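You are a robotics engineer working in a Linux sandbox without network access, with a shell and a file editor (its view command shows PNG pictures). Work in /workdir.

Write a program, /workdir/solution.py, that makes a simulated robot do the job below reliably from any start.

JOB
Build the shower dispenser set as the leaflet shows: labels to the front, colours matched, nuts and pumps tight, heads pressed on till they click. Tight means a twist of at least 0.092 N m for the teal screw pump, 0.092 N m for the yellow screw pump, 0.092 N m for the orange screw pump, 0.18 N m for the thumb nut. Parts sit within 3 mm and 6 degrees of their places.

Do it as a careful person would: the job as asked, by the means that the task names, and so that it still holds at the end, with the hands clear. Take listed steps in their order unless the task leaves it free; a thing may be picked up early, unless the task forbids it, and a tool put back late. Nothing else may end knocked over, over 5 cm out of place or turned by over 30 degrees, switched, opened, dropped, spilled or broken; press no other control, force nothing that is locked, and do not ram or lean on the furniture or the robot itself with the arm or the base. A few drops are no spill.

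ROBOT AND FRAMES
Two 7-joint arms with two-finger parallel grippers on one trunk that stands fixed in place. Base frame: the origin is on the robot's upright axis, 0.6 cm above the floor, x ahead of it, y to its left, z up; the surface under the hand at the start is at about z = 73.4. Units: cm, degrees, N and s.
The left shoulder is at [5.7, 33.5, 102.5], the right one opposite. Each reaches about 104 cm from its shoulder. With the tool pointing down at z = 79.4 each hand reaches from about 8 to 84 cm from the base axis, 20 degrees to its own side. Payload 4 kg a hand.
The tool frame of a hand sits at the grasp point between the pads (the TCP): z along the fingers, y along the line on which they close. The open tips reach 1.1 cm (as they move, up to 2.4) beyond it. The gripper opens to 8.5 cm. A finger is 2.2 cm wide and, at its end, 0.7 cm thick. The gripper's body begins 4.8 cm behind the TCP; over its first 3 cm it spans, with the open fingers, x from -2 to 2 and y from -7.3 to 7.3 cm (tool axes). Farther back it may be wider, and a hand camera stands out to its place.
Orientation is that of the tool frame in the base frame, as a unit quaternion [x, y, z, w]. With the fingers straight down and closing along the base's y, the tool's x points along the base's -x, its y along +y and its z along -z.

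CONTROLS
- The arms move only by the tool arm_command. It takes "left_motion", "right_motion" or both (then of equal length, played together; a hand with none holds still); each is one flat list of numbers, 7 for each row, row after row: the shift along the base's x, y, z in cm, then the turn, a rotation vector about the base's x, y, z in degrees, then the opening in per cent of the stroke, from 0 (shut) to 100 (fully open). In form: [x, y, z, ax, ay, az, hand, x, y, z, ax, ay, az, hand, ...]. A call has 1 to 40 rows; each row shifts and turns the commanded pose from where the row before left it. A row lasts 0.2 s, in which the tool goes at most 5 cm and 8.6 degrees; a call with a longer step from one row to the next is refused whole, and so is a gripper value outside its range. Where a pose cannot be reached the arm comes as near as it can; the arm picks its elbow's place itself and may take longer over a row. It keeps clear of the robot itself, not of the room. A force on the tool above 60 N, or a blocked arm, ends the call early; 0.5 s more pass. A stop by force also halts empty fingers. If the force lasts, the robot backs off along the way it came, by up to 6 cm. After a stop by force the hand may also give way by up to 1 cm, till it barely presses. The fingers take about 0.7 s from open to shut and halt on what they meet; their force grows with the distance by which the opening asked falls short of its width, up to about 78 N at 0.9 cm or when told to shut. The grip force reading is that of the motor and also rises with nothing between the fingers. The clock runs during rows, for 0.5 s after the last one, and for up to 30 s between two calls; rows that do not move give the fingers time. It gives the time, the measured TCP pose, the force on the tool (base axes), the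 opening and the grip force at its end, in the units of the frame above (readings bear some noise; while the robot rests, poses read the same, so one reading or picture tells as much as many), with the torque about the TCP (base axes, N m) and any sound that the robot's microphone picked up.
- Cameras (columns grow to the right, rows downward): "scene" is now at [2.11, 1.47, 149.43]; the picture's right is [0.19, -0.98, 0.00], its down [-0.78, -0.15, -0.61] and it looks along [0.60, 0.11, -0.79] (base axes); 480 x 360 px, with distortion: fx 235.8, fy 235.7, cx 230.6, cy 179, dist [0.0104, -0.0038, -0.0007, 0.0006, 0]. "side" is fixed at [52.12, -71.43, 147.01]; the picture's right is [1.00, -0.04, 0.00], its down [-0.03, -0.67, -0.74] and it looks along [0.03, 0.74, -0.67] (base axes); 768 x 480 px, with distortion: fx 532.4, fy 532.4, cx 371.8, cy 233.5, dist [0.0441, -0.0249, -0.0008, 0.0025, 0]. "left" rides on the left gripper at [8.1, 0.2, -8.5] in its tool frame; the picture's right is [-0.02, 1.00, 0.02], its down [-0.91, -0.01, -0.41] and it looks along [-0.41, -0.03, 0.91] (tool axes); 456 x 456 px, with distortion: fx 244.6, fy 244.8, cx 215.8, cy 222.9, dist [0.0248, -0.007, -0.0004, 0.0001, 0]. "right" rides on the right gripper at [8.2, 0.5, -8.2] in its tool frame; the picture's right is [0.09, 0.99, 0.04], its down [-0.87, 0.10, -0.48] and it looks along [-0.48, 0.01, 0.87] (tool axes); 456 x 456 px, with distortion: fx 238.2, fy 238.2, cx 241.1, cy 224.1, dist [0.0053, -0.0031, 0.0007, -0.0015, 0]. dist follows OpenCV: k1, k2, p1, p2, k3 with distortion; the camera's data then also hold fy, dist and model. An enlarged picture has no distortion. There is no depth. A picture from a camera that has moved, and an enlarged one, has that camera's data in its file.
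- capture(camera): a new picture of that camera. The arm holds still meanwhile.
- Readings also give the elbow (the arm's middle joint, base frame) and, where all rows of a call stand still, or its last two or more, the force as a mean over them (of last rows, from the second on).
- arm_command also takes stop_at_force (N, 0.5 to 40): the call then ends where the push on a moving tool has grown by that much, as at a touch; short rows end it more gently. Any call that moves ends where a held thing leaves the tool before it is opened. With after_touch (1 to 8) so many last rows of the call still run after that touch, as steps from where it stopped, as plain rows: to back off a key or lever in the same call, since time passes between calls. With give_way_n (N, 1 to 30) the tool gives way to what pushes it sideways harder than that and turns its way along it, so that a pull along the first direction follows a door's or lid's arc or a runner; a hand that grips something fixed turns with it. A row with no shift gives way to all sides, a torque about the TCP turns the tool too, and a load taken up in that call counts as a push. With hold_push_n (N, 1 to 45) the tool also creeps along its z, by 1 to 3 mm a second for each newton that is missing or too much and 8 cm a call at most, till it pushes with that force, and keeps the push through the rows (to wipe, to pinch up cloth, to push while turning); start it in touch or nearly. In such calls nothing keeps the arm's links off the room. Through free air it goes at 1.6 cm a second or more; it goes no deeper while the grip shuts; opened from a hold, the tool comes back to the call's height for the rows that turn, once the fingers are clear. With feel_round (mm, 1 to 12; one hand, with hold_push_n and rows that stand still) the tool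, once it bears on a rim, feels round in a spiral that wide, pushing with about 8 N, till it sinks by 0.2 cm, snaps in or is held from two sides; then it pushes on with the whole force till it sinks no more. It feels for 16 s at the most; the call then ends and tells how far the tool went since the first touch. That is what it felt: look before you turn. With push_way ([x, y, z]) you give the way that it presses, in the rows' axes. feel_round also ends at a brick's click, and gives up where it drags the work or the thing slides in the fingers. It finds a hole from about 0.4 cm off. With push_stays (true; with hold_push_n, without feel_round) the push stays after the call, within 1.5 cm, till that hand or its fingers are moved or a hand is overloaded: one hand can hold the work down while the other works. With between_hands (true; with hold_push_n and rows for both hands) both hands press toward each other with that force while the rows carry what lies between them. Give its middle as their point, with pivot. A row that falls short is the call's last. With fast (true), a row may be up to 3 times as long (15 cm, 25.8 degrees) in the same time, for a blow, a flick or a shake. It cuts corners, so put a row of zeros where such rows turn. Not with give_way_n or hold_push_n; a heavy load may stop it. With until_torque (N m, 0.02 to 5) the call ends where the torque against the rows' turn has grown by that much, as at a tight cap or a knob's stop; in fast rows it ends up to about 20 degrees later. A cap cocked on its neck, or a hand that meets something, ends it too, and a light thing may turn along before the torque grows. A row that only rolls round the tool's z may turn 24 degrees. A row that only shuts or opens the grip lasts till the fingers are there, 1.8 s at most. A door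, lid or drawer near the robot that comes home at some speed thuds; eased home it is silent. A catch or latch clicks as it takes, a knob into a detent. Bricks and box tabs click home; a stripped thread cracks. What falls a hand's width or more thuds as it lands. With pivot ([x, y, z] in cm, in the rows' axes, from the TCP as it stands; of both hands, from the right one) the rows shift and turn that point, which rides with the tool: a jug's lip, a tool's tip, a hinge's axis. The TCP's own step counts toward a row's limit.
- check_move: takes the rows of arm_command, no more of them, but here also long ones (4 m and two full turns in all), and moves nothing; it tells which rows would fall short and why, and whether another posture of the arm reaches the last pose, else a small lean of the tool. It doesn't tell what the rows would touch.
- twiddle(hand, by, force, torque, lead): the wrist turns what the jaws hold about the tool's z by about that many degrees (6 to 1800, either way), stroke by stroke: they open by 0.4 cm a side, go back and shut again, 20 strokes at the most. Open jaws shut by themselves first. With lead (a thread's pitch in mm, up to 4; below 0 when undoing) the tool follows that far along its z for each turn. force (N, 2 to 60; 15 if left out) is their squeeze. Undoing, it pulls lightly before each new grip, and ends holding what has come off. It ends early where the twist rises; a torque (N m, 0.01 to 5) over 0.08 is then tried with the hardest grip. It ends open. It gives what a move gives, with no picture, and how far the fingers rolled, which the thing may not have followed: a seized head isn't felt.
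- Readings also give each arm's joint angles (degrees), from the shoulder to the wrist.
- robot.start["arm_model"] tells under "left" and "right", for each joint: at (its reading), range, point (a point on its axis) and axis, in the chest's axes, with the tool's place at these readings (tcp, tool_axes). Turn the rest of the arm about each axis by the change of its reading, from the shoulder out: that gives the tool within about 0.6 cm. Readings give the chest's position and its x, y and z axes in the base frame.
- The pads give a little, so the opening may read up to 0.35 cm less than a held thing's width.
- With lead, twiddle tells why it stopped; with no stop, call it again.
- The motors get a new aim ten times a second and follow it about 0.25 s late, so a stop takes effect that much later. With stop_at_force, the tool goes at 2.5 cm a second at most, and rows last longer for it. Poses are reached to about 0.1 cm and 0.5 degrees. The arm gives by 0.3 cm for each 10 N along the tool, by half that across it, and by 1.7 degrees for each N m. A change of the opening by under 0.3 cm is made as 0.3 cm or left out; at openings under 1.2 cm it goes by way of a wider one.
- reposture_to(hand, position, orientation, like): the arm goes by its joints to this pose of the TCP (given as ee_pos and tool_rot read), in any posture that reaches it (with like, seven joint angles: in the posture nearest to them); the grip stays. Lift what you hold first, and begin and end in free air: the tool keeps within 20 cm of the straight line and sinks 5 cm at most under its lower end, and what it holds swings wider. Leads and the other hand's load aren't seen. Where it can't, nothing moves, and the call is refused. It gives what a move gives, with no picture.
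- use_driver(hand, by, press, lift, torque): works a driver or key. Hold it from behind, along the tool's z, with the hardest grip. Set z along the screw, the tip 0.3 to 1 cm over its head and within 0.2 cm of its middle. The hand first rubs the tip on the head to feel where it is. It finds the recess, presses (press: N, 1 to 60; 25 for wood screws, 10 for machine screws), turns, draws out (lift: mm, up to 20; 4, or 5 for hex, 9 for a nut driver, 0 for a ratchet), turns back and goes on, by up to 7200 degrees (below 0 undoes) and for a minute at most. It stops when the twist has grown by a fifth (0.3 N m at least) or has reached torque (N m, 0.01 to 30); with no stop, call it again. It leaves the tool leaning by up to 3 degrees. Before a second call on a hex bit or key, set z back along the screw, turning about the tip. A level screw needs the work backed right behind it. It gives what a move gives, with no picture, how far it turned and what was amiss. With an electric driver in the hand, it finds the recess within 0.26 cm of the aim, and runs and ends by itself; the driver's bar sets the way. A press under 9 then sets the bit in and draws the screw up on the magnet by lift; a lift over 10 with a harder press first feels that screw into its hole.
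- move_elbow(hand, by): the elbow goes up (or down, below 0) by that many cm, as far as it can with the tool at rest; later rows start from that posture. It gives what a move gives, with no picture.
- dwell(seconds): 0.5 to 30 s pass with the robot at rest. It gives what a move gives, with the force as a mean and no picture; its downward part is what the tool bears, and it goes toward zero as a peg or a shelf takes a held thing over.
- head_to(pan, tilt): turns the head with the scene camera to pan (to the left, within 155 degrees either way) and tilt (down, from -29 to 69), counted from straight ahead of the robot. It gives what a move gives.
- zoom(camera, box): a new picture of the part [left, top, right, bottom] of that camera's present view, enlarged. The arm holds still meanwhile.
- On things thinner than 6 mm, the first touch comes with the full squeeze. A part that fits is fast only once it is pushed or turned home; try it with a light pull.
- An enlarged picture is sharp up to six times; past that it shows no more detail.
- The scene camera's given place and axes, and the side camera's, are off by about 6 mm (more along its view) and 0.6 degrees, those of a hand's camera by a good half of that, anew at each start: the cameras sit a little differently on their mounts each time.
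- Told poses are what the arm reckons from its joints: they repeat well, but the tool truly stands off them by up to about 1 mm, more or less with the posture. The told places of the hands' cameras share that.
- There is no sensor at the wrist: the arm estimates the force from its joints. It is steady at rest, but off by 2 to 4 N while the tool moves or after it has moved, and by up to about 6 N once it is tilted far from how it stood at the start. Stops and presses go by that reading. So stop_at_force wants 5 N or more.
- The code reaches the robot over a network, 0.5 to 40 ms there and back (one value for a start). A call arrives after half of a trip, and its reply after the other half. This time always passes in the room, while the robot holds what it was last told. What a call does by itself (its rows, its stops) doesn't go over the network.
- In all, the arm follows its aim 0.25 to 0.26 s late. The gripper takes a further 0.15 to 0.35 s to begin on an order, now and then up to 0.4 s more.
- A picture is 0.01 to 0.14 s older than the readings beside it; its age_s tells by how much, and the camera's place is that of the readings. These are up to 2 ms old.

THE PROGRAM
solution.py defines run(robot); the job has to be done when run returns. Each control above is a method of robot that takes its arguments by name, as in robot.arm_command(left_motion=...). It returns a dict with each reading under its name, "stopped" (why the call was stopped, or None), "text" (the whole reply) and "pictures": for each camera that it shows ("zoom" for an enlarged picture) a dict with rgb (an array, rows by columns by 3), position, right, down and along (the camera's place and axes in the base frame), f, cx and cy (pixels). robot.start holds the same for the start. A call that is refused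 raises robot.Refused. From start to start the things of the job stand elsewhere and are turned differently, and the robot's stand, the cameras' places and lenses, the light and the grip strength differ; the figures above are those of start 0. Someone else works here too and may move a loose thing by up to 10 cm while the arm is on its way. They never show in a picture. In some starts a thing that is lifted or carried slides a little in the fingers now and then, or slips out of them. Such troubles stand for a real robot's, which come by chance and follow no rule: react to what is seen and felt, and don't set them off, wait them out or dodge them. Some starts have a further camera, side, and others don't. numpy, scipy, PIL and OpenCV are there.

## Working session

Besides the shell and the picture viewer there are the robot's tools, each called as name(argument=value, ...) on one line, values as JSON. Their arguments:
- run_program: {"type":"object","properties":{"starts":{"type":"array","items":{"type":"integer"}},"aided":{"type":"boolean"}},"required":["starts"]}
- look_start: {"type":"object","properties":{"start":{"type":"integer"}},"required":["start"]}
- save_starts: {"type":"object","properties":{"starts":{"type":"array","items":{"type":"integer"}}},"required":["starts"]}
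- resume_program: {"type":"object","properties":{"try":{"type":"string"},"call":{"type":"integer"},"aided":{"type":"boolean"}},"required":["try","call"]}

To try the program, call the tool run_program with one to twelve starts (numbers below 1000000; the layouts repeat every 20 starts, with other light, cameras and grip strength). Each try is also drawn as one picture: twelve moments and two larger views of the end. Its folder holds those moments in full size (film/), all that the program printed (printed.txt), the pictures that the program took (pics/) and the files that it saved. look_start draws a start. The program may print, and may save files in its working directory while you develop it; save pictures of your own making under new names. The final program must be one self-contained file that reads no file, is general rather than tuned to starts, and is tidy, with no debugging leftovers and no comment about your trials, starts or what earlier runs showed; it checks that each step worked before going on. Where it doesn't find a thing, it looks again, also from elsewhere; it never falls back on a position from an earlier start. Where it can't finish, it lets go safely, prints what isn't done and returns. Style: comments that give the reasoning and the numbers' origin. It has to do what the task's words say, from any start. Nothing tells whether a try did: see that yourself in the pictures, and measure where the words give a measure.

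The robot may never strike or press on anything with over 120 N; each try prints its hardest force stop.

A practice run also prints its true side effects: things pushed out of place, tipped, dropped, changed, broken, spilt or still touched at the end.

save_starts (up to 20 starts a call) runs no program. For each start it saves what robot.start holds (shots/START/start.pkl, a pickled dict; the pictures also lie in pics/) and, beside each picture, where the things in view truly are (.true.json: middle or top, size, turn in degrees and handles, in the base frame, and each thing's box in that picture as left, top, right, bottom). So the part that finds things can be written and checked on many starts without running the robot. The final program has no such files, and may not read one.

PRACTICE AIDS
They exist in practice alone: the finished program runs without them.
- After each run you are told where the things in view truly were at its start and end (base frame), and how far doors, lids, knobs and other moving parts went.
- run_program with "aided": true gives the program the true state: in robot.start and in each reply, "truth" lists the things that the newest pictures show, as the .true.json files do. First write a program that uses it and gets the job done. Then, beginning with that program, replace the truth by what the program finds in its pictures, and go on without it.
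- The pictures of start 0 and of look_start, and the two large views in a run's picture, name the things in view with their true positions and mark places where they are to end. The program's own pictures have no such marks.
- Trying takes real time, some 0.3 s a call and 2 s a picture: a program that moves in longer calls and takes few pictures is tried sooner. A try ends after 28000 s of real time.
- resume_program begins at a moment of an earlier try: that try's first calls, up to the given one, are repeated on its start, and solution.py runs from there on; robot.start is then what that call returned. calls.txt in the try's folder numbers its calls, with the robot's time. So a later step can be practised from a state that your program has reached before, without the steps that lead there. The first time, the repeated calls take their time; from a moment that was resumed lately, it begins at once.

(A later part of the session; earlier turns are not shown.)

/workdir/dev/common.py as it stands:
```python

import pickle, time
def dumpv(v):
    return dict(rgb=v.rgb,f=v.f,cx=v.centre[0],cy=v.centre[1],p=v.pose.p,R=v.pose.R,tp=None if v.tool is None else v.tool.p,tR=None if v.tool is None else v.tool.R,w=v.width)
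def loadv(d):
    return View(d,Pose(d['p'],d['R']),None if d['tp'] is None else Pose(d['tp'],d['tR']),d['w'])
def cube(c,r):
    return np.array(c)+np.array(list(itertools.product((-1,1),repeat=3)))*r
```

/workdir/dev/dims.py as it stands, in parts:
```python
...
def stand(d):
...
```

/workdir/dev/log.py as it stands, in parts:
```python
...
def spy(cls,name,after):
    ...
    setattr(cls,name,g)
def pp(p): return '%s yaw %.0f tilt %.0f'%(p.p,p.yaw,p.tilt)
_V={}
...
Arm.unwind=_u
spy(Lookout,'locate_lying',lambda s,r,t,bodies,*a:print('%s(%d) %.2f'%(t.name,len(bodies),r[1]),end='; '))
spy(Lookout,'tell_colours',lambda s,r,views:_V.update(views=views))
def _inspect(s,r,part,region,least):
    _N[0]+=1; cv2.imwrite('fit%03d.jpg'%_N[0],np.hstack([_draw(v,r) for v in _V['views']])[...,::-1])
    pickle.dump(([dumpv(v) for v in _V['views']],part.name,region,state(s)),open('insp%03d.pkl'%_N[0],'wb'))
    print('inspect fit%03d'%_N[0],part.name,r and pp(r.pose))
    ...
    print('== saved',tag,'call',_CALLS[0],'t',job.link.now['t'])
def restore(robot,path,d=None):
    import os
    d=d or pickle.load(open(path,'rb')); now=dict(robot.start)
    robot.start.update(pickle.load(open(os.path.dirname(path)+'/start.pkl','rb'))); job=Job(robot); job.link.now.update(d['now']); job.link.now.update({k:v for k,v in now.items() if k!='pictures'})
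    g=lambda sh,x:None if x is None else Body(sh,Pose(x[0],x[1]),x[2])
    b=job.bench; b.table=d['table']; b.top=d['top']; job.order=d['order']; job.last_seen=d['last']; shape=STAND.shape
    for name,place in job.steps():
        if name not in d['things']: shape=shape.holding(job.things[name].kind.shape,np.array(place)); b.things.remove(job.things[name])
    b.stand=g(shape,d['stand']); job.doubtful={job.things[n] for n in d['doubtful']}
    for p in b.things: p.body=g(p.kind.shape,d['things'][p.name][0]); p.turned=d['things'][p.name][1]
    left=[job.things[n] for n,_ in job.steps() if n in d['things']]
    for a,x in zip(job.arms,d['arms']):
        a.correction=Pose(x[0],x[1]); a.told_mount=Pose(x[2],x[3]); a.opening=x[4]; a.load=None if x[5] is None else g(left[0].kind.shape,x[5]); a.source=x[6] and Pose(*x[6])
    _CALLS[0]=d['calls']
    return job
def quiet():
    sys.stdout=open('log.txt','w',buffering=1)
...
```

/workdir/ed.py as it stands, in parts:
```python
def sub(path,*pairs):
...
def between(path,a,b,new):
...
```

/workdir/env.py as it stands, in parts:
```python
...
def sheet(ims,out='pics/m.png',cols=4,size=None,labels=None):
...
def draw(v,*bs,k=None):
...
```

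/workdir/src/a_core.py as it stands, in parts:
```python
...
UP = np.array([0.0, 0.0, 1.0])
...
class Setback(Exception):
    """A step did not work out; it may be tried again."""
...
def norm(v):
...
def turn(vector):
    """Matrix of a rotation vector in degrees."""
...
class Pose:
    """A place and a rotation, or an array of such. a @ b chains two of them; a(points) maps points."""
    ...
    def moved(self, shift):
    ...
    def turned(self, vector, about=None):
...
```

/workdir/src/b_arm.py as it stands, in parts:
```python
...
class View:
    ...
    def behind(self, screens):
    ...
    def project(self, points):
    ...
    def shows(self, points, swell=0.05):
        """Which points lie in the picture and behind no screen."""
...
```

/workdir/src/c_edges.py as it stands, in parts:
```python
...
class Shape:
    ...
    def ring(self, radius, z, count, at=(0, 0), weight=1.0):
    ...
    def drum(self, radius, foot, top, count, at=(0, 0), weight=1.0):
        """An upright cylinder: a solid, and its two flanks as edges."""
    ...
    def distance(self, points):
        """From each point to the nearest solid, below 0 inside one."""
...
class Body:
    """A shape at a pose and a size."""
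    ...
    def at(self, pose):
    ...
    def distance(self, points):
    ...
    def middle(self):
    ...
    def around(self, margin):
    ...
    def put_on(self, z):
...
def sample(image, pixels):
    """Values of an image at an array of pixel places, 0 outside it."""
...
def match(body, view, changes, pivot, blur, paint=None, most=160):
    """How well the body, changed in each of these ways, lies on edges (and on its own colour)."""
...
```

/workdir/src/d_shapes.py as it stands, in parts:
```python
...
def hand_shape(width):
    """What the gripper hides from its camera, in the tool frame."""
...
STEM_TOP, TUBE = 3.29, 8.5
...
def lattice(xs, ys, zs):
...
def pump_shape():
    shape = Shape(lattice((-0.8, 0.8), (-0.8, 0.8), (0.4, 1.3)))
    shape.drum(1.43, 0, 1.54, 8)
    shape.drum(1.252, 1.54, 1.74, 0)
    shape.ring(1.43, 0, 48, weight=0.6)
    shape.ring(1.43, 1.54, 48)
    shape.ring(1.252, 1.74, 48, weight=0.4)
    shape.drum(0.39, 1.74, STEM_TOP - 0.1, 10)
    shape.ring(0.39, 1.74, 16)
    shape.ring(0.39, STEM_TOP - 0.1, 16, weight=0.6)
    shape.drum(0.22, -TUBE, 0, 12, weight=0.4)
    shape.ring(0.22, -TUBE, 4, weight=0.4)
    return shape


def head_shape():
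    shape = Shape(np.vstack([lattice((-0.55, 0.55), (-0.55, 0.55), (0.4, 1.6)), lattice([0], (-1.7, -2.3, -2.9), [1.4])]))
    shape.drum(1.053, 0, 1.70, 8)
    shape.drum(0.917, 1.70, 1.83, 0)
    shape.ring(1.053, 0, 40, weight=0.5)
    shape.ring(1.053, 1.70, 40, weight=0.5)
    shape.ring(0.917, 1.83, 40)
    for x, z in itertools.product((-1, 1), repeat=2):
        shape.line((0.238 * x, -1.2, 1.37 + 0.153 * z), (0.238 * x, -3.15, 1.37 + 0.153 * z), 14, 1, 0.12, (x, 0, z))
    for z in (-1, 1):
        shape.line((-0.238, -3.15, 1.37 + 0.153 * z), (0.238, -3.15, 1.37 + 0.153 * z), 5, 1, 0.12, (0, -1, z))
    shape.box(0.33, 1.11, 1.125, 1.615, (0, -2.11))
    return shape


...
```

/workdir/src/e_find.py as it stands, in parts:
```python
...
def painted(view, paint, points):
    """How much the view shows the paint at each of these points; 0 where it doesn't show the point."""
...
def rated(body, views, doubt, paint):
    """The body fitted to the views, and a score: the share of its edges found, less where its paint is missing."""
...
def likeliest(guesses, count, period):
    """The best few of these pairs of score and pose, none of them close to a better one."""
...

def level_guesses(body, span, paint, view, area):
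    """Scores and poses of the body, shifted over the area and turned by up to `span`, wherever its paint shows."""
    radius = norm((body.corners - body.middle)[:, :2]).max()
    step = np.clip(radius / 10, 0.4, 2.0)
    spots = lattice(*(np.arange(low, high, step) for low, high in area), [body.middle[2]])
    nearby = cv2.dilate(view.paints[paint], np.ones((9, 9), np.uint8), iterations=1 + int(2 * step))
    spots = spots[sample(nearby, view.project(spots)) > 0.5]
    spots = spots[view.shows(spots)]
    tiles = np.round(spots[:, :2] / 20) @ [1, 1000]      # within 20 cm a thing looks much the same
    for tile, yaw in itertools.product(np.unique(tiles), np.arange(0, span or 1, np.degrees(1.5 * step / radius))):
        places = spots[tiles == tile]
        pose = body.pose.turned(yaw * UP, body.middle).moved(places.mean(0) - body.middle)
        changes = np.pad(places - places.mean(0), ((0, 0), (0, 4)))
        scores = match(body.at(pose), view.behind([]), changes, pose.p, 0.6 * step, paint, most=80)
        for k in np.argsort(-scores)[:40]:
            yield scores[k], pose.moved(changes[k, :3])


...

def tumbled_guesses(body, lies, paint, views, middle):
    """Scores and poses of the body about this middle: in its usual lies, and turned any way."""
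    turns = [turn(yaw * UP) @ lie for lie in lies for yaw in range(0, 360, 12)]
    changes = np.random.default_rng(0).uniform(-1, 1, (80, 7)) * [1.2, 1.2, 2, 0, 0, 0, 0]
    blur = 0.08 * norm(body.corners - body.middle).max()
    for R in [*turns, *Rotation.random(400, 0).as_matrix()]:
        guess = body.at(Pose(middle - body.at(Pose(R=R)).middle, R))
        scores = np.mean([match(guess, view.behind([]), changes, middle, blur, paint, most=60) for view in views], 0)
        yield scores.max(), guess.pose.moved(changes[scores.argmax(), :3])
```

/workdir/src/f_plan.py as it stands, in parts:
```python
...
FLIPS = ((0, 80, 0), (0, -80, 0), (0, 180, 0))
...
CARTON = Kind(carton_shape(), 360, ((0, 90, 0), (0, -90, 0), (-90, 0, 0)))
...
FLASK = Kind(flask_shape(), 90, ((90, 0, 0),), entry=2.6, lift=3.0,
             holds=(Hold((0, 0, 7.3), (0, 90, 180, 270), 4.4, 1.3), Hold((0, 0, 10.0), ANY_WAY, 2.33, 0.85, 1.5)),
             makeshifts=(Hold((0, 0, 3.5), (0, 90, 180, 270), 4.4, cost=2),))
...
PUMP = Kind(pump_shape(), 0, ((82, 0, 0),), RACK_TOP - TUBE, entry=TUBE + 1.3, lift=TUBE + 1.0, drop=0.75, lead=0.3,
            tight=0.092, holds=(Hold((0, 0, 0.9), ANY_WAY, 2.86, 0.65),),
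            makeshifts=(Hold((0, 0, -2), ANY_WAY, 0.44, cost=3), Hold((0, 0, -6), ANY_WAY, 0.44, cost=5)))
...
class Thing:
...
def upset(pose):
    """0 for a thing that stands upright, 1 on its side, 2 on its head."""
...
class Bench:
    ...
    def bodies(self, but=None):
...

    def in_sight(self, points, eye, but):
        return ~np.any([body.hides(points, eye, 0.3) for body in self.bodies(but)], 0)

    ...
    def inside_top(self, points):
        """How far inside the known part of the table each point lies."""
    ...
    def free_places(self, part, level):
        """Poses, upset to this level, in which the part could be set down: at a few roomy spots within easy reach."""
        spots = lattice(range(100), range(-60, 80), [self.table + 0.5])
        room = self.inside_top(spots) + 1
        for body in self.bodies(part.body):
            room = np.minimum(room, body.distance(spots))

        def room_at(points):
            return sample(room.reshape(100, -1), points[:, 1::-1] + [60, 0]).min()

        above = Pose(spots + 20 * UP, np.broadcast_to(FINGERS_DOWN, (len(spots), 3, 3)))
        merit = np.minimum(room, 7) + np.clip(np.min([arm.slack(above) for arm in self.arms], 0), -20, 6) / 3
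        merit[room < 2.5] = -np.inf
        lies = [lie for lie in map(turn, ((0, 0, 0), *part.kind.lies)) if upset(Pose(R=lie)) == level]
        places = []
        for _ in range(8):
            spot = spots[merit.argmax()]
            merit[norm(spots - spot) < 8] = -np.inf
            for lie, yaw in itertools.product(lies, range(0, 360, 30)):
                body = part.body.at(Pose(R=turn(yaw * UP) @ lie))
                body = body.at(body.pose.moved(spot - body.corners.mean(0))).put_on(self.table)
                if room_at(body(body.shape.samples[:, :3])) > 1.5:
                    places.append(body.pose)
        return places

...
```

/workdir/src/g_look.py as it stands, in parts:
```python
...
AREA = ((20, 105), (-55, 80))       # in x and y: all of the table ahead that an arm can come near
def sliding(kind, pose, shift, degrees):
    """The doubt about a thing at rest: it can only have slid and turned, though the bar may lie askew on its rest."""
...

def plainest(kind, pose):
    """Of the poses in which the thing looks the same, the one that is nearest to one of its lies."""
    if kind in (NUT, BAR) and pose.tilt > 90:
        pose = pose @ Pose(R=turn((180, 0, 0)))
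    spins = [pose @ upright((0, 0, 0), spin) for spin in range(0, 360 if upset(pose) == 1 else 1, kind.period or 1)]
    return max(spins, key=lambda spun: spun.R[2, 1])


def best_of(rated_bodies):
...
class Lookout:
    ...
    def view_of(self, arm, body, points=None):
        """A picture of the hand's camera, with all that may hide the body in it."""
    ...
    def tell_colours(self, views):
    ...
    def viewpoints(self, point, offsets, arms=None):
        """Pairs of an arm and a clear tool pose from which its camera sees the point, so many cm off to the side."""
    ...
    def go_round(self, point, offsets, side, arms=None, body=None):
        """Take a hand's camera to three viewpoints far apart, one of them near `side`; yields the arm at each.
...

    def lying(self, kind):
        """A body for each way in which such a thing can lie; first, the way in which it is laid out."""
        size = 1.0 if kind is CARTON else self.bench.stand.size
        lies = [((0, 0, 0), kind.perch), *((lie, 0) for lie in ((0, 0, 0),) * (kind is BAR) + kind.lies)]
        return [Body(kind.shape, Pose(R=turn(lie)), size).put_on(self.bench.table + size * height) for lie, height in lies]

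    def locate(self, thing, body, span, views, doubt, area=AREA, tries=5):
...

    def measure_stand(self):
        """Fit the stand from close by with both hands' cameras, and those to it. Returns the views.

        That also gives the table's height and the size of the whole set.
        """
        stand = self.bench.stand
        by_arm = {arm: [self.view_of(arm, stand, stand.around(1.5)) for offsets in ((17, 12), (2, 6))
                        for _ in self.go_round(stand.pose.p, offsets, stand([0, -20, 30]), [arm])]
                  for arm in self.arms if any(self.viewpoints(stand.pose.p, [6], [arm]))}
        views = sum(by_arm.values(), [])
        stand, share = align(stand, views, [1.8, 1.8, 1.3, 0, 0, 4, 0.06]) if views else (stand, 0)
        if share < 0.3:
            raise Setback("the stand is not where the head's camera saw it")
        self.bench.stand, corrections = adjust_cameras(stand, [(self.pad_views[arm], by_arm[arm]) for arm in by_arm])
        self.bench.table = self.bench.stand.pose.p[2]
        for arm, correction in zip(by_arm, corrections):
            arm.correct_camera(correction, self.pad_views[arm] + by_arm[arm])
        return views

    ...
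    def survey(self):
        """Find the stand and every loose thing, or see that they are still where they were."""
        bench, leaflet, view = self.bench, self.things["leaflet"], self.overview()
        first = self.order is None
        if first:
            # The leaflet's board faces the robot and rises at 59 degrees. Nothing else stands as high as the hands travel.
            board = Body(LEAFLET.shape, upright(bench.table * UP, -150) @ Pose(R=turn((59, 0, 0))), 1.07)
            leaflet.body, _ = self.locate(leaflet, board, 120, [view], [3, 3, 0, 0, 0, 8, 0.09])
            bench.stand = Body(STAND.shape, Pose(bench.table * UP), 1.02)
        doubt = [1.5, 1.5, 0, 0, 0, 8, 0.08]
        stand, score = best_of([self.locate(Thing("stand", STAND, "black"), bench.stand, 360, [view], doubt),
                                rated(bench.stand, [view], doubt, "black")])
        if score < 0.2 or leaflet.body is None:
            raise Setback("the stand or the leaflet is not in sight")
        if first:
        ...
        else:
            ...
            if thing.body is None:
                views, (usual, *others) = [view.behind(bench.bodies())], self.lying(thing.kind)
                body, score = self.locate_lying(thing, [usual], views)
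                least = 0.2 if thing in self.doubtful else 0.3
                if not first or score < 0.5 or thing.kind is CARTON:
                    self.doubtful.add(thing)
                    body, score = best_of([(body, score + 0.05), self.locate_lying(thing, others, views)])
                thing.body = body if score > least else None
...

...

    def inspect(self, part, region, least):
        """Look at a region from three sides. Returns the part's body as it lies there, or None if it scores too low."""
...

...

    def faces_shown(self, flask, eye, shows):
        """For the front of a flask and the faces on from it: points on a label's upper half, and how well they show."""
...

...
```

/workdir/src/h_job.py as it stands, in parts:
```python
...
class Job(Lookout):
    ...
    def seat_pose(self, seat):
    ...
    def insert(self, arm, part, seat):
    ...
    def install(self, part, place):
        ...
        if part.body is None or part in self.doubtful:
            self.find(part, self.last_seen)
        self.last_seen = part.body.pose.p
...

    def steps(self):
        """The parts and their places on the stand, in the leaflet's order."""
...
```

View /workdir/pics/m.png

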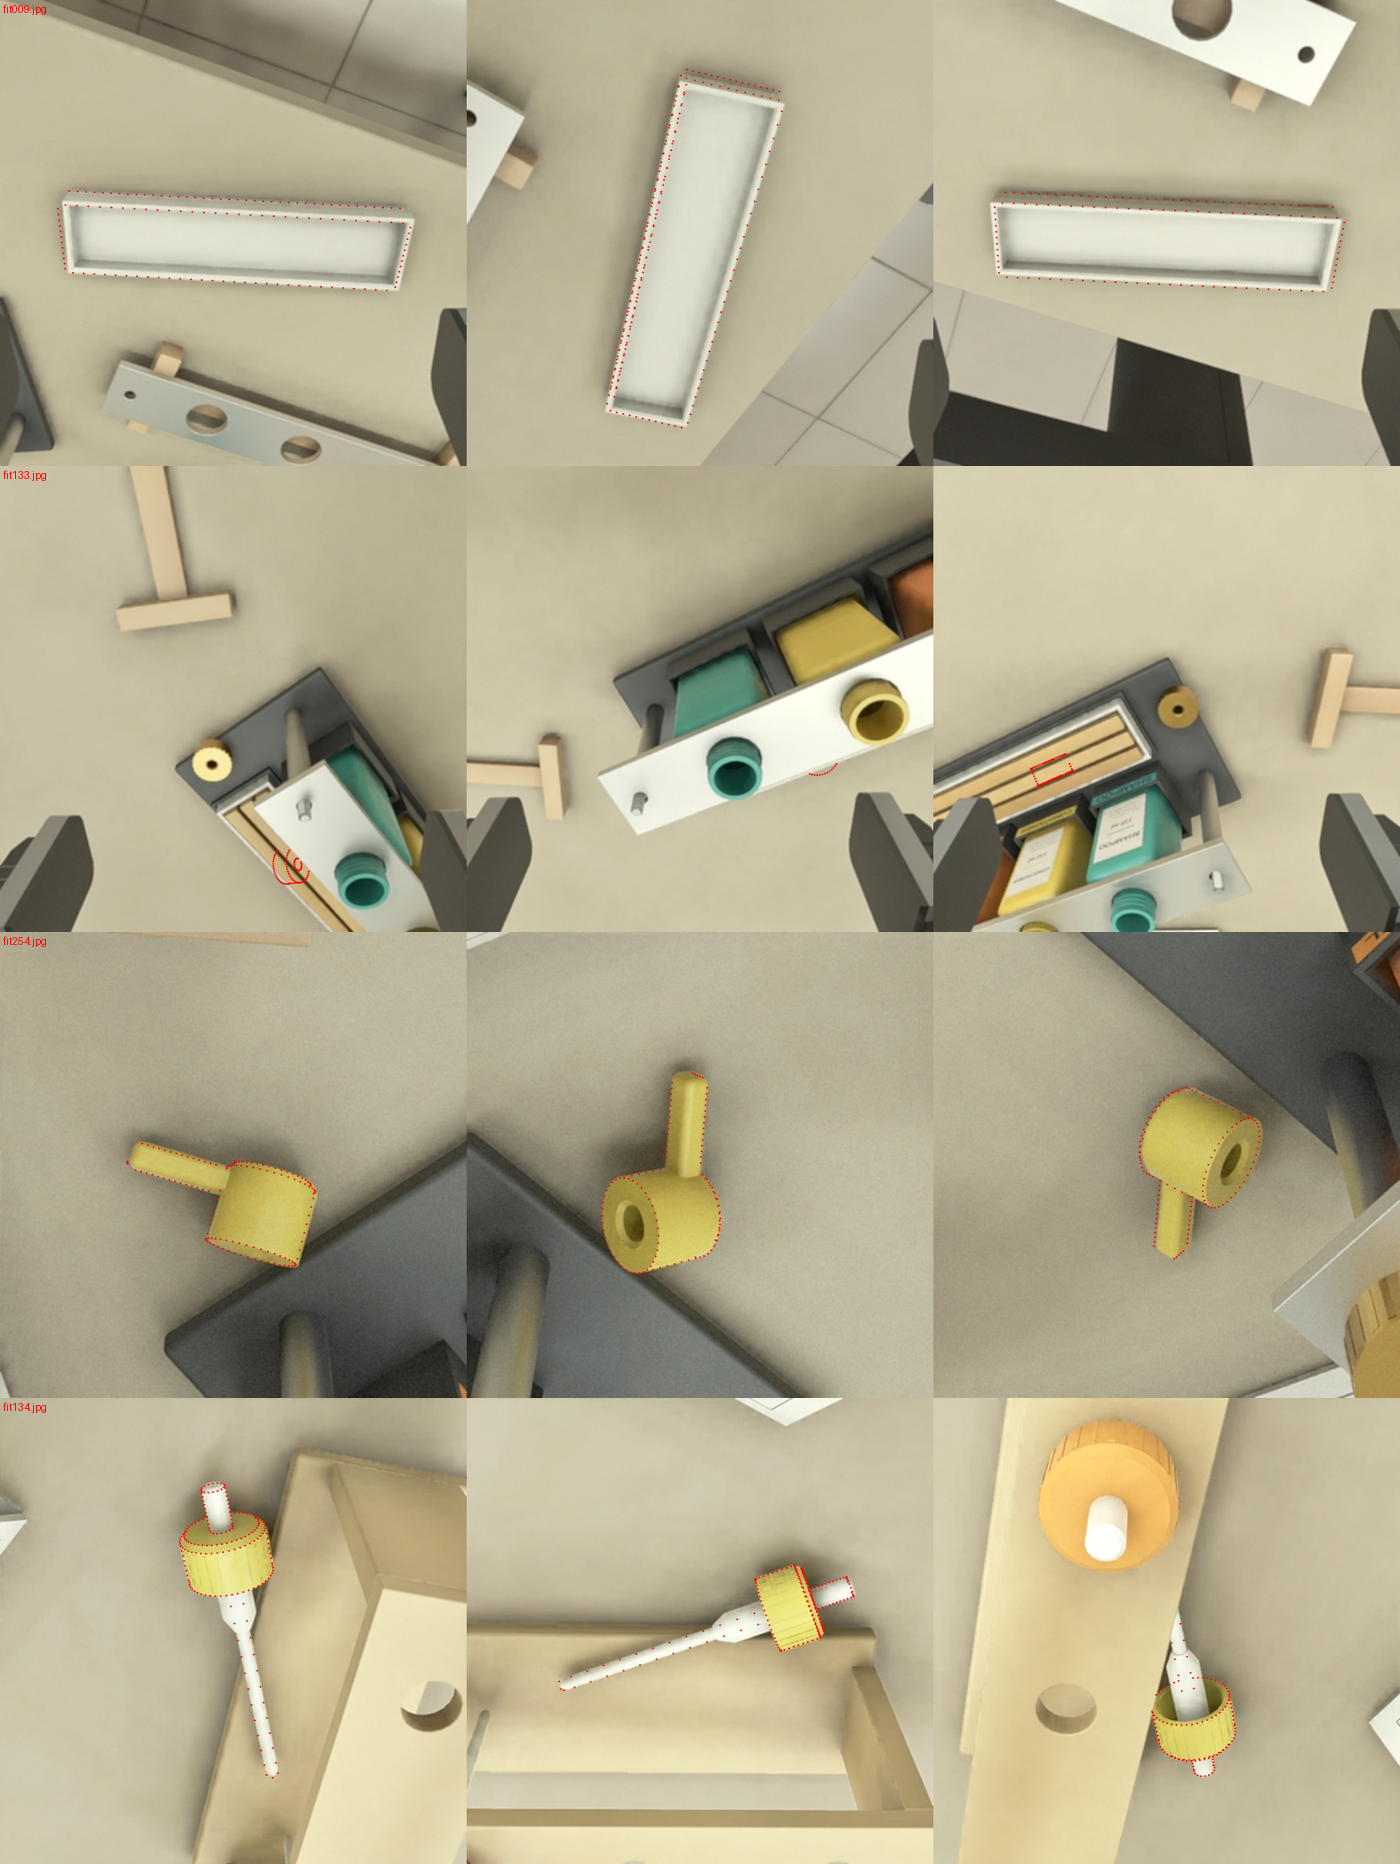

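```bash
cd /workdir && cat > /tmp/e3.py <<'EOF'
import sys; sys.path.insert(0,'/workdir')
from ed import *
sub('src/d_shapes.py','''    shape.drum(0.22, -TUBE, 0, 12, weight=0.4)
''','''    shape.drum(0.55, -1.6, 0, 4, weight=0.6)
    shape.drum(0.22, -TUBE, -2.0, 14, weight=0.6)
''','''    shape.ring(1.053, 0, 40, weight=0.5)
''','''    shape.ring(1.053, 0, 40, weight=0.5)
    shape.ring(0.53, 0, 16, weight=0.5)
''')
between('src/e_find.py','def level_guesses(','def tumbled_guesses(',
'''def level_guesses(body, span, paint, views, feet):
    """Scores and poses of the body, turned by up to `span` and set on these places, wherever its paint shows.

    `feet` gives the places for a spacing.
    """
    radius = norm((body.corners - body.middle)[:, :2]).max()
    step = np.clip(radius / 10, 0.4, 2.0)
    spots = feet(step) + (body.middle[2] - body.foot) * UP
    nearby = [cv2.dilate(view.paints[paint], np.ones((9, 9), np.uint8), iterations=1 + int(2 * step)) for view in views]
    spots = spots[np.any([sample(near, view.project(spots)) > 0.5 for near, view in zip(nearby, views)], 0)]
    shown = np.array([view.shows(spots) for view in views])
    tiles = np.round(spots[:, :2] / 20) @ [1, 1000]      # within 20 cm a thing looks much the same
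    for tile, yaw in itertools.product(np.unique(tiles[shown.any(0)]), np.arange(0, span or 1, np.degrees(1.5 * step / radius))):
        chosen = (tiles == tile) & shown.any(0)
        places = spots[chosen]
        pose = body.pose.turned(yaw * UP, body.middle).moved(places.mean(0) - body.middle)
        changes = np.pad(places - places.mean(0), ((0, 0), (0, 4)))
        scores = np.average([match(body.at(pose), view.behind([]), changes, pose.p, 0.6 * step, paint, most=80)
                             for view in views], 0, shown[:, chosen])
        for k in np.argsort(-scores)[:40]:
            yield scores[k], pose.moved(changes[k, :3])


def painted_spots(paint, views, cells, free):
    """The middle of the largest lump of these free cells that the views agree to have this paint, if there is one."""
    shown = sum(view.shows(cells) for view in views)
    coloured = sum(painted(view, paint, cells) > 0.4 for view in views)
    lumps, count = ndimage.label((coloured == shown) & (shown > 1) & free)
    return [cells[lumps == 1 + np.bincount(lumps.ravel())[1:].argmax()].mean(0)] if count else []


''')
sub('src/f_plan.py','''    def in_sight(self''','''    def room(self, points, but=None):
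        """The distance from each point to the nearest thing."""
        return np.min([body.distance(points) for body in self.bodies(but)], 0)

    def feet(self, area, perch, step, but=None):
        """Places in the area on which something may rest: at this height over the table or, if None, on any level face."""
        spots = lattice(*(np.arange(low, high, step) for low, high in area), [self.table + (perch or 0)])
        places = [spots]
        for body in self.bodies(but) if perch is None else ():
            local = body.local(spots)[:, :2]
            for low, high in body.shape.boxes * bool(body.pose.tilt < 5):
                face = spots[((low[:2] < local) & (local < high[:2])).all(1)] * [1, 1, 0] + body(high)[2] * UP
                places.append(face[body.distance(face + 0.5 * UP) > 0.3])
        return np.vstack(places)

    def in_sight(self''',
'''        room = self.inside_top(spots) + 1
        for body in self.bodies(part.body):
            room = np.minimum(room, body.distance(spots))
''','''        room = np.minimum(self.inside_top(spots) + 1, self.room(spots, part.body))
''')
between('src/g_look.py','    def lying(','    def measure_stand(',
'''    def locate(self, thing, body, span, views, doubt, area=AREA, perch=0.0):
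        """Fits of the body, with their scores, at the few places where it is likeliest to be."""
        feet = functools.partial(self.bench.feet, area, perch, but=thing.body)
        guesses = likeliest(level_guesses(body, span, thing.paint, views, feet), 6 - len(views), thing.kind.period)
        return [rated(body.at(pose), views, doubt, thing.paint) for pose in guesses]

    def locate_lying(self, thing, views, fallen, area=AREA):
        """The same for a loose thing, either as it is laid out or in all the ways in which it may have fallen."""
        kind, fits = thing.kind, []
        size = 1.0 if kind is CARTON else self.bench.stand.size
        for lie in ((0, 0, 0),) * (kind is not PUMP or not fallen) + kind.lies * fallen:
            body = Body(kind.shape, Pose(R=turn(lie)), size)
            fits += self.locate(thing, body, 360 if upset(body.pose) == 1 else kind.period, views, sliding(kind, body.pose, 1.3, 12),
                                area, None if fallen and kind is not CARTON else size * kind.perch)
        return [(body, score - oddness(kind, body.pose)) for body, score in fits]

''')
sub('src/g_look.py',
'''def plainest(''','''def oddness(kind, pose):
    """What to take off the score of a fit in this pose. A flat part looks much the same either way up, but seldom flips."""
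    if kind.lies is FLIPS:
        return 0.1 * upset(pose)
    return float(kind in (FLASK, PUMP) and upset(pose) == 2)


def plainest(''',
'''            leaflet.body, _ = self.locate(leaflet, board, 120, [view], [3, 3, 0, 0, 0, 8, 0.09])
''','''            leaflet.body, _ = best_of(self.locate(leaflet, board, 120, [view], [3, 3, 0, 0, 0, 8, 0.09]))
''',
'''best_of([self.locate(Thing("stand"''','''best_of([*self.locate(Thing("stand"''',
'''                views, (usual, *others) = [view.behind(bench.bodies())], self.lying(thing.kind)
                body, score = self.locate_lying(thing, [usual], views)
''','''                views = [view.behind(bench.bodies())]
                body, score = best_of(self.locate_lying(thing, views, False))
''',
'''self.locate_lying(thing, others, views)])''','''*self.locate_lying(thing, views, True)])''')
between('src/g_look.py','    def inspect(','    def faces_shown(',
'''    def recognise(self, part, views, region, seat):
        """The part's body as it lies in these views of a region, in whatever way and on whatever thing, and its score."""
        bench, kind = self.bench, part.kind
        area, seated = list(zip(region.min(0)[:2], region.max(0)[:2])), Body(kind.shape, seat, bench.stand.size)
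        fits = self.locate_lying(part, views, True, area) + (self.locate_lying(part, views, False, area) if kind.perch else [])
        axes = [*(np.arange(low, high, 0.5) for low, high in area), bench.table + np.arange(0.5, 16, 0.5)]
        cells = np.stack(np.meshgrid(*axes), -1)
        free = bench.room(cells.reshape(-1, 3), part.body).reshape(cells.shape[:3]) > 0.6
        middles = painted_spots(part.paint, views, cells, free)
        if fits and all(norm(best_of(fits)[0].middle - middle) > 1 for middle in middles):
            middles.append(best_of(fits)[0].middle)
        loose = [rated(seated.at(pose), views, [1, 1, 1, 15, 15, 15, 0], part.paint) for middle in middles
                 for pose in likeliest(tumbled_guesses(seated, kind.lies, part.paint, views, middle), 4, kind.period)]
        loose += [rated(body, views, [0.3, 0.3, 0.5, 20, 20, 20, 0], part.paint)
                  for body, _ in (best_of(fits), best_of(loose)) if body is not None]
        if all(low < at < high for at, (low, high) in zip(seat.p, area)):
            loose.append(rated(seated, views, [0.4, 0.4, 1, 6, 6, 6, 0], part.paint))
        # A free fit always finds a few more edges than one that has to lie flat.
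        fits += [(body, score - 0.06 - oddness(kind, body.pose)) for body, score in loose]

        def rests(body):
            gap = min(body.foot - bench.table, (bench.room(body(body.shape.samples[:, :3]), part.body) - abs(body.shape.samples[:, 9])).min())
            # The models of the rack and of the seats have no holes; the bar's rest has no model.
            return (gap > -0.5 or kind is PUMP or norm(body.pose.p - seat.p) < 2) and gap < 0.5 + kind.perch

        return best_of(fit for fit in fits if rests(fit[0]))

    def inspect(self, part, region, seat, least):
        """Look at a region from three sides. Returns the part's body as it lies there, or None if it scores too low."""
        place = np.r_[region.mean(0)[:2], self.bench.table]
        if not any(self.viewpoints(place, [22])):
            return None
        views = [self.view_of(arm, part.body, region) for arm in self.go_round(place, (16, 11, 6), np.zeros(3), body=part.body)]
        self.tell_colours(views)
        body, score = self.recognise(part, views, region, seat)
        return body.at(plainest(part.kind, body.pose)).put_on(max(body.foot, self.bench.table)) if score > least else None

    def find(self, part, last_seen, seat):
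        """Make sure how the part lies: look where it is believed to be, where it was last, and then all over the table."""
        x, y, width, depth = cv2.boundingRect(self.bench.top)
        spots = lattice(range(x + 6, x + width + 6, 22), range(y, y + depth + 11, 22), [self.bench.table])
        last_seen = np.r_[last_seen[:2], self.bench.table]
        for spot in (None, last_seen, *spots[np.argsort(norm(spots - last_seen))]):
            if spot is not None:
                part.body = self.inspect(part, spot + lattice((-13, 13), (-13, 13), [0]), seat, 0.2)
            if part.body is not None:
                part.body = self.inspect(part, part.body.around(3), seat, 0.33)
            if part.body is not None:
                self.doubtful.discard(part)
                return
        raise Setback("it is nowhere to be seen")

''')
sub('src/e_find.py','''[turn(yaw * UP) @ lie for lie in lies for''','''[turn(yaw * UP) @ turn(lie) for lie in ((0, 0, 0), *lies) for''')
sub('src/h_job.py','self.find(part, self.last_seen)','self.find(part, self.last_seen, self.seat_pose(Pose(place)))')
sub('dev/log.py',"spy(Lookout,'locate_lying',lambda s,r,t,bodies,*a:print('%s(%d) %.2f'%(t.name,len(bodies),r[1]),end='; '))",
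"spy(Lookout,'locate_lying',lambda s,r,t,views,fallen,*a:print('%s(%d) %.2f'%(t.name,fallen,best_of(r)[1]),end='; '))\nspy(Lookout,'recognise',lambda s,r,*a:print('best %.2f'%r[1],end='; '))",
"def _inspect(s,r,part,region,least):\n","def _inspect(s,r,part,region,seat,least):\n    if not any(s.viewpoints(np.r_[region.mean(0)[:2],s.bench.table],[22])): return\n")
EOF
python /tmp/e3.py && cat >> env.py <<'EOF'
class Fake:
    class Refused(Exception): pass
    def __init__(self): self.start={}
_CALLS=[0]
_s=open('/workdir/dev/log.py').read(); exec(_s[_s.index('def restore('):_s.index('def quiet')])
def load_insp(run,n):
    path=f'/workdir/runs/{run}/insp{n:03d}.pkl'; vs,name,region,st=pickle.load(open(path,'rb'))
    job=restore(Fake(),path,st); part=job.things[name]; views=[loadv(d) for d in vs]
    for v in views: v.screens=[*job.bench.bodies(part.body),Body(hand_shape(v.width),v.tool)]
    job.tell_colours(views)
    return job,part,views,region,job.seat_pose(Pose(dict(job.steps())[name]))
def pp(p): return '%s yaw %.0f tilt %.0f'%(p.p.round(2),p.yaw,p.tilt)
EOF
cat > t17.py <<'EOF'
from env import *
for run in sys.argv[1:]:
  for f in sorted(glob.glob(f'runs/{run}/insp*.pkl')):
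    n=int(f[-7:-4]); job,part,views,region,seat=load_insp(run,n); t=time.process_time()
    b,q=job.recognise(part,views,region,seat)
    print(run[-2:],n,part.name,'wide' if part.body is None else 'close','%.2f'%q,b and pp(b.pose),'%.0fs'%(time.process_time()-t),flush=True)
EOF
export OMP_NUM_THREADS=1 OPENBLAS_NUM_THREADS=1; (timeout 570 python t17.py 023_start43 > /tmp/a.txt 2>&1 &) ; timeout 570 python t17.py 023_start48 021_start6 > /tmp/b.txt 2>&1; sleep 5; cat /tmp/a.txt /tmp/b.txt | sed 's/  */ /g'
```

```text
43 9 drip dish close 0.55 [38.74 14.75 74.76] yaw 106 tilt 0 12s
43 14 drip dish close 0.65 [38.53 14.68 74.76] yaw 104 tilt 0 11s
43 31 bamboo grid close 0.75 [48.83 -8.37 74.91] yaw 116 tilt 0 13s
43 47 teal flask close 0.46 [63.29 22.92 77.01] yaw -165 tilt 90 9s
43 63 yellow flask close 0.45 [65.91 17.54 74.85] yaw -102 tilt 0 6s
43 69 yellow flask close 0.13 [60.22 -2.27 75.73] yaw 34 tilt 0 8s
43 74 yellow flask close 0.38 [60.29 -4.42 75.89] yaw -65 tilt 0 7s
43 78 orange flask close 0.53 [65.58 38.22 74.79] yaw 9 tilt 0 9s
43 83 orange flask close 0.61 [65.49 38.49 74.79] yaw 96 tilt 0 9s
43 90 orange flask close 0.55 [70.23 -7.26 77.11] yaw -142 tilt 90 9s
43 118 lock bar close 0.73 [50.91 23.32 76.16] yaw 86 tilt 1 7s
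43 132 first thumb nut close 0.12 [51.68 -0.85 78.7 ] yaw 115 tilt 90 6s
43 133 first thumb nut wide 0.11 [54.99 -7.86 78.7 ] yaw 131 tilt 90 7s
43 134 first thumb nut close 0.36 [56.79 -5.01 80.72] yaw 120 tilt 123 7s
43 135 first thumb nut wide 0.59 [57.95 -9.18 78.69] yaw -65 tilt 106 7s
43 136 first thumb nut close 0.00 None 5s
43 137 first thumb nut wide 0.25 [54.2 -3.95 78.42] yaw 131 tilt 83 8s
43 138 first thumb nut close 0.25 [55.38 -5.02 78.52] yaw -100 tilt 70 6s
43 139 first thumb nut wide 0.29 [53.31 30.53 76.12] yaw -20 tilt 46 6s
43 140 first thumb nut close 0.15 [53.81 31.1 75.99] yaw -39 tilt 66 4s
43 141 first thumb nut wide 0.00 None 2s
43 142 first thumb nut wide 0.30 [ 73.59 -28.99 78.05] yaw 131 tilt 57 7s
43 143 first thumb nut close 0.00 None 5s
43 144 first thumb nut wide 0.00 None 4s
43 145 first thumb nut close 0.00 None 3s
43 146 first thumb nut wide 0.19 [53.66 34.53 76.44] yaw -5 tilt 96 4s
43 147 first thumb nut wide 0.31 [52.36 34.82 76.16] yaw 130 tilt 57 5s
43 148 first thumb nut close 0.08 [53.7 32.7 74.79] yaw 0 tilt 0 4s
43 149 first thumb nut wide 0.00 None 6s
43 150 first thumb nut close -0.01 [ 57.51 -42.94 82.74] yaw -70 tilt 61 5s
43 151 first thumb nut wide 0.00 None 5s
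43 154 first thumb nut close 0.31 [51.99 -0.65 78.38] yaw -86 tilt 59 6s
43 155 first thumb nut wide 0.12 [55. -5.89 78.7 ] yaw -53 tilt 90 7s
43 156 first thumb nut close 0.28 [56.57 -3.98 80.1 ] yaw -44 tilt 76 7s
43 157 first thumb nut wide 0.64 [57.98 -9.24 78.7 ] yaw -65 tilt 105 7s
43 158 first thumb nut wide 0.22 [49.4 2.78 76.94] yaw 152 tilt 90 8s
43 159 first thumb nut close 0.25 [54.74 -3.56 78.57] yaw -97 tilt 70 7s
43 160 first thumb nut wide 0.20 [54.08 32.97 76.13] yaw -18 tilt 124 7s
48 9 drip dish close 0.53 [30.98 -3.99 74.93] yaw 81 tilt 0 12s
48 14 drip dish close 0.66 [51.24 9.93 75.97] yaw 16 tilt 1 14s
48 28 bamboo grid close 0.77 [51.38 10.09 76.34] yaw -164 tilt 1 15s
48 37 teal flask close 0.54 [43.9 23.73 77.14] yaw 80 tilt 90 9s
48 64 yellow flask close 0.55 [49.51 15.36 81.1 ] yaw 32 tilt 99 10s
48 86 orange flask close 0.54 [55.68 17.13 75.98] yaw 15 tilt 0 7s
48 94 lock bar close 0.91 [47.82 22.61 74.97] yaw 27 tilt 0 12s
48 104 lock bar close 0.89 [33.18 5. 74.95] yaw 89 tilt 0 8s
48 118 teal pump close 0.56 [ 47.52 -37.19 76.5 ] yaw -34 tilt 90 6s
48 132 yellow pump close 0.08 [52.45 9.63 78.58] yaw -81 tilt 82 7s
48 133 yellow pump wide 0.59 [ 66.06 -16.72 76.43] yaw 56 tilt 90 5s
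48 134 yellow pump close 0.58 [ 66.05 -16.71 76.47] yaw 57 tilt 90 5s
48 137 yellow pump close 0.07 [42.88 -7.71 76.36] yaw -180 tilt 82 4s
48 138 yellow pump wide 0.57 [ 66.06 -16.72 76.42] yaw 56 tilt 90 5s
48 139 yellow pump close 0.57 [ 66.07 -16.72 76.44] yaw 56 tilt 90 5s
48 142 yellow pump close 0.11 [47.59 9.03 79.02] yaw 14 tilt 82 5s
48 143 yellow pump wide 0.55 [ 66.07 -16.72 76.42] yaw 56 tilt 90 5s
48 144 yellow pump close 0.59 [ 66.08 -16.73 76.45] yaw 56 tilt 90 5s
48 149 orange pump close 0.10 [53.39 15.05 82.05] yaw 31 tilt 95 8s
48 150 orange pump wide 0.48 [68.69 5.68 76.45] yaw 171 tilt 91 9s
48 151 orange pump close 0.52 [68.73 5.65 76.48] yaw 177 tilt 90 5s
48 168 teal head close 0.51 [47.95 2.43 75.03] yaw 154 tilt 1 9s
48 182 orange head close 0.47 [56.03 -0.22 76.07] yaw -129 tilt 90 8s
t6 112 teal head wide 0.00 None 3s
t6 113 teal head wide 0.00 None 3s
t6 114 teal head wide 0.00 None 3s
t6 115 teal head wide 0.36 [ 59.82 -26.09 75.29] yaw 163 tilt 89 7s
t6 116 teal head close 0.25 [ 60.3 -24.6 75.77] yaw -13 tilt 90 5s
t6 117 teal head wide 0.07 [50.63 16.03 85.51] yaw 23 tilt 90 12s
t6 118 teal head wide 0.00 None 1s
t6 119 teal head wide 0.00 None 3s
t6 120 teal head wide 0.00 None 3s
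t6 121 teal head wide 0.00 None 3s
t6 122 teal head wide 0.00 None 1s
t6 123 teal head wide 0.00 None 1s
t6 126 teal head close 0.15 [ 61.04 -25.65 75.77] yaw -100 tilt 90 6s
t6 129 teal head close 0.49 [ 59.91 -26.41 75.77] yaw 167 tilt 90 6s
t6 132 teal head close 0.21 [ 61.18 -25.63 75.77] yaw -105 tilt 90 6s
t6 135 teal head close 0.48 [ 59.9 -26.4 75.8] yaw 166 tilt 89 6s
t6 138 teal head close 0.50 [ 59.91 -26.42 75.78] yaw 167 tilt 90 6s
```

```bash
cd /workdir && cat > t18.py <<'EOF'
from env import *
ims=[]
for a in sys.argv[1:]:
    run,n=a.split(':'); job,part,views,region,seat=load_insp(run,int(n))
    b,q=job.recognise(part,views,region,seat); print(a,q,b and pp(b.pose))
    for v in views: ims+=[draw(v,b)]
    for v in views: ims+=[np.dstack([(v.paints[part.paint]*255).astype(np.uint8)]*3)]
sheet(ims,cols=6,size=320)
EOF
python t18.py 023_start43:69 023_start43:133 023_start43:135 021_start6:126
```

```text
023_start43:69 0.12889339 [60.22 -2.27 75.73] yaw 34 tilt 0
023_start43:133 0.11432824 [54.99 -7.86 78.7 ] yaw 131 tilt 90
023_start43:135 0.5861423 [57.95 -9.18 78.69] yaw -65 tilt 106
021_start6:126 0.15212674 [ 61.04 -25.65  75.77] yaw -100 tilt 90
```

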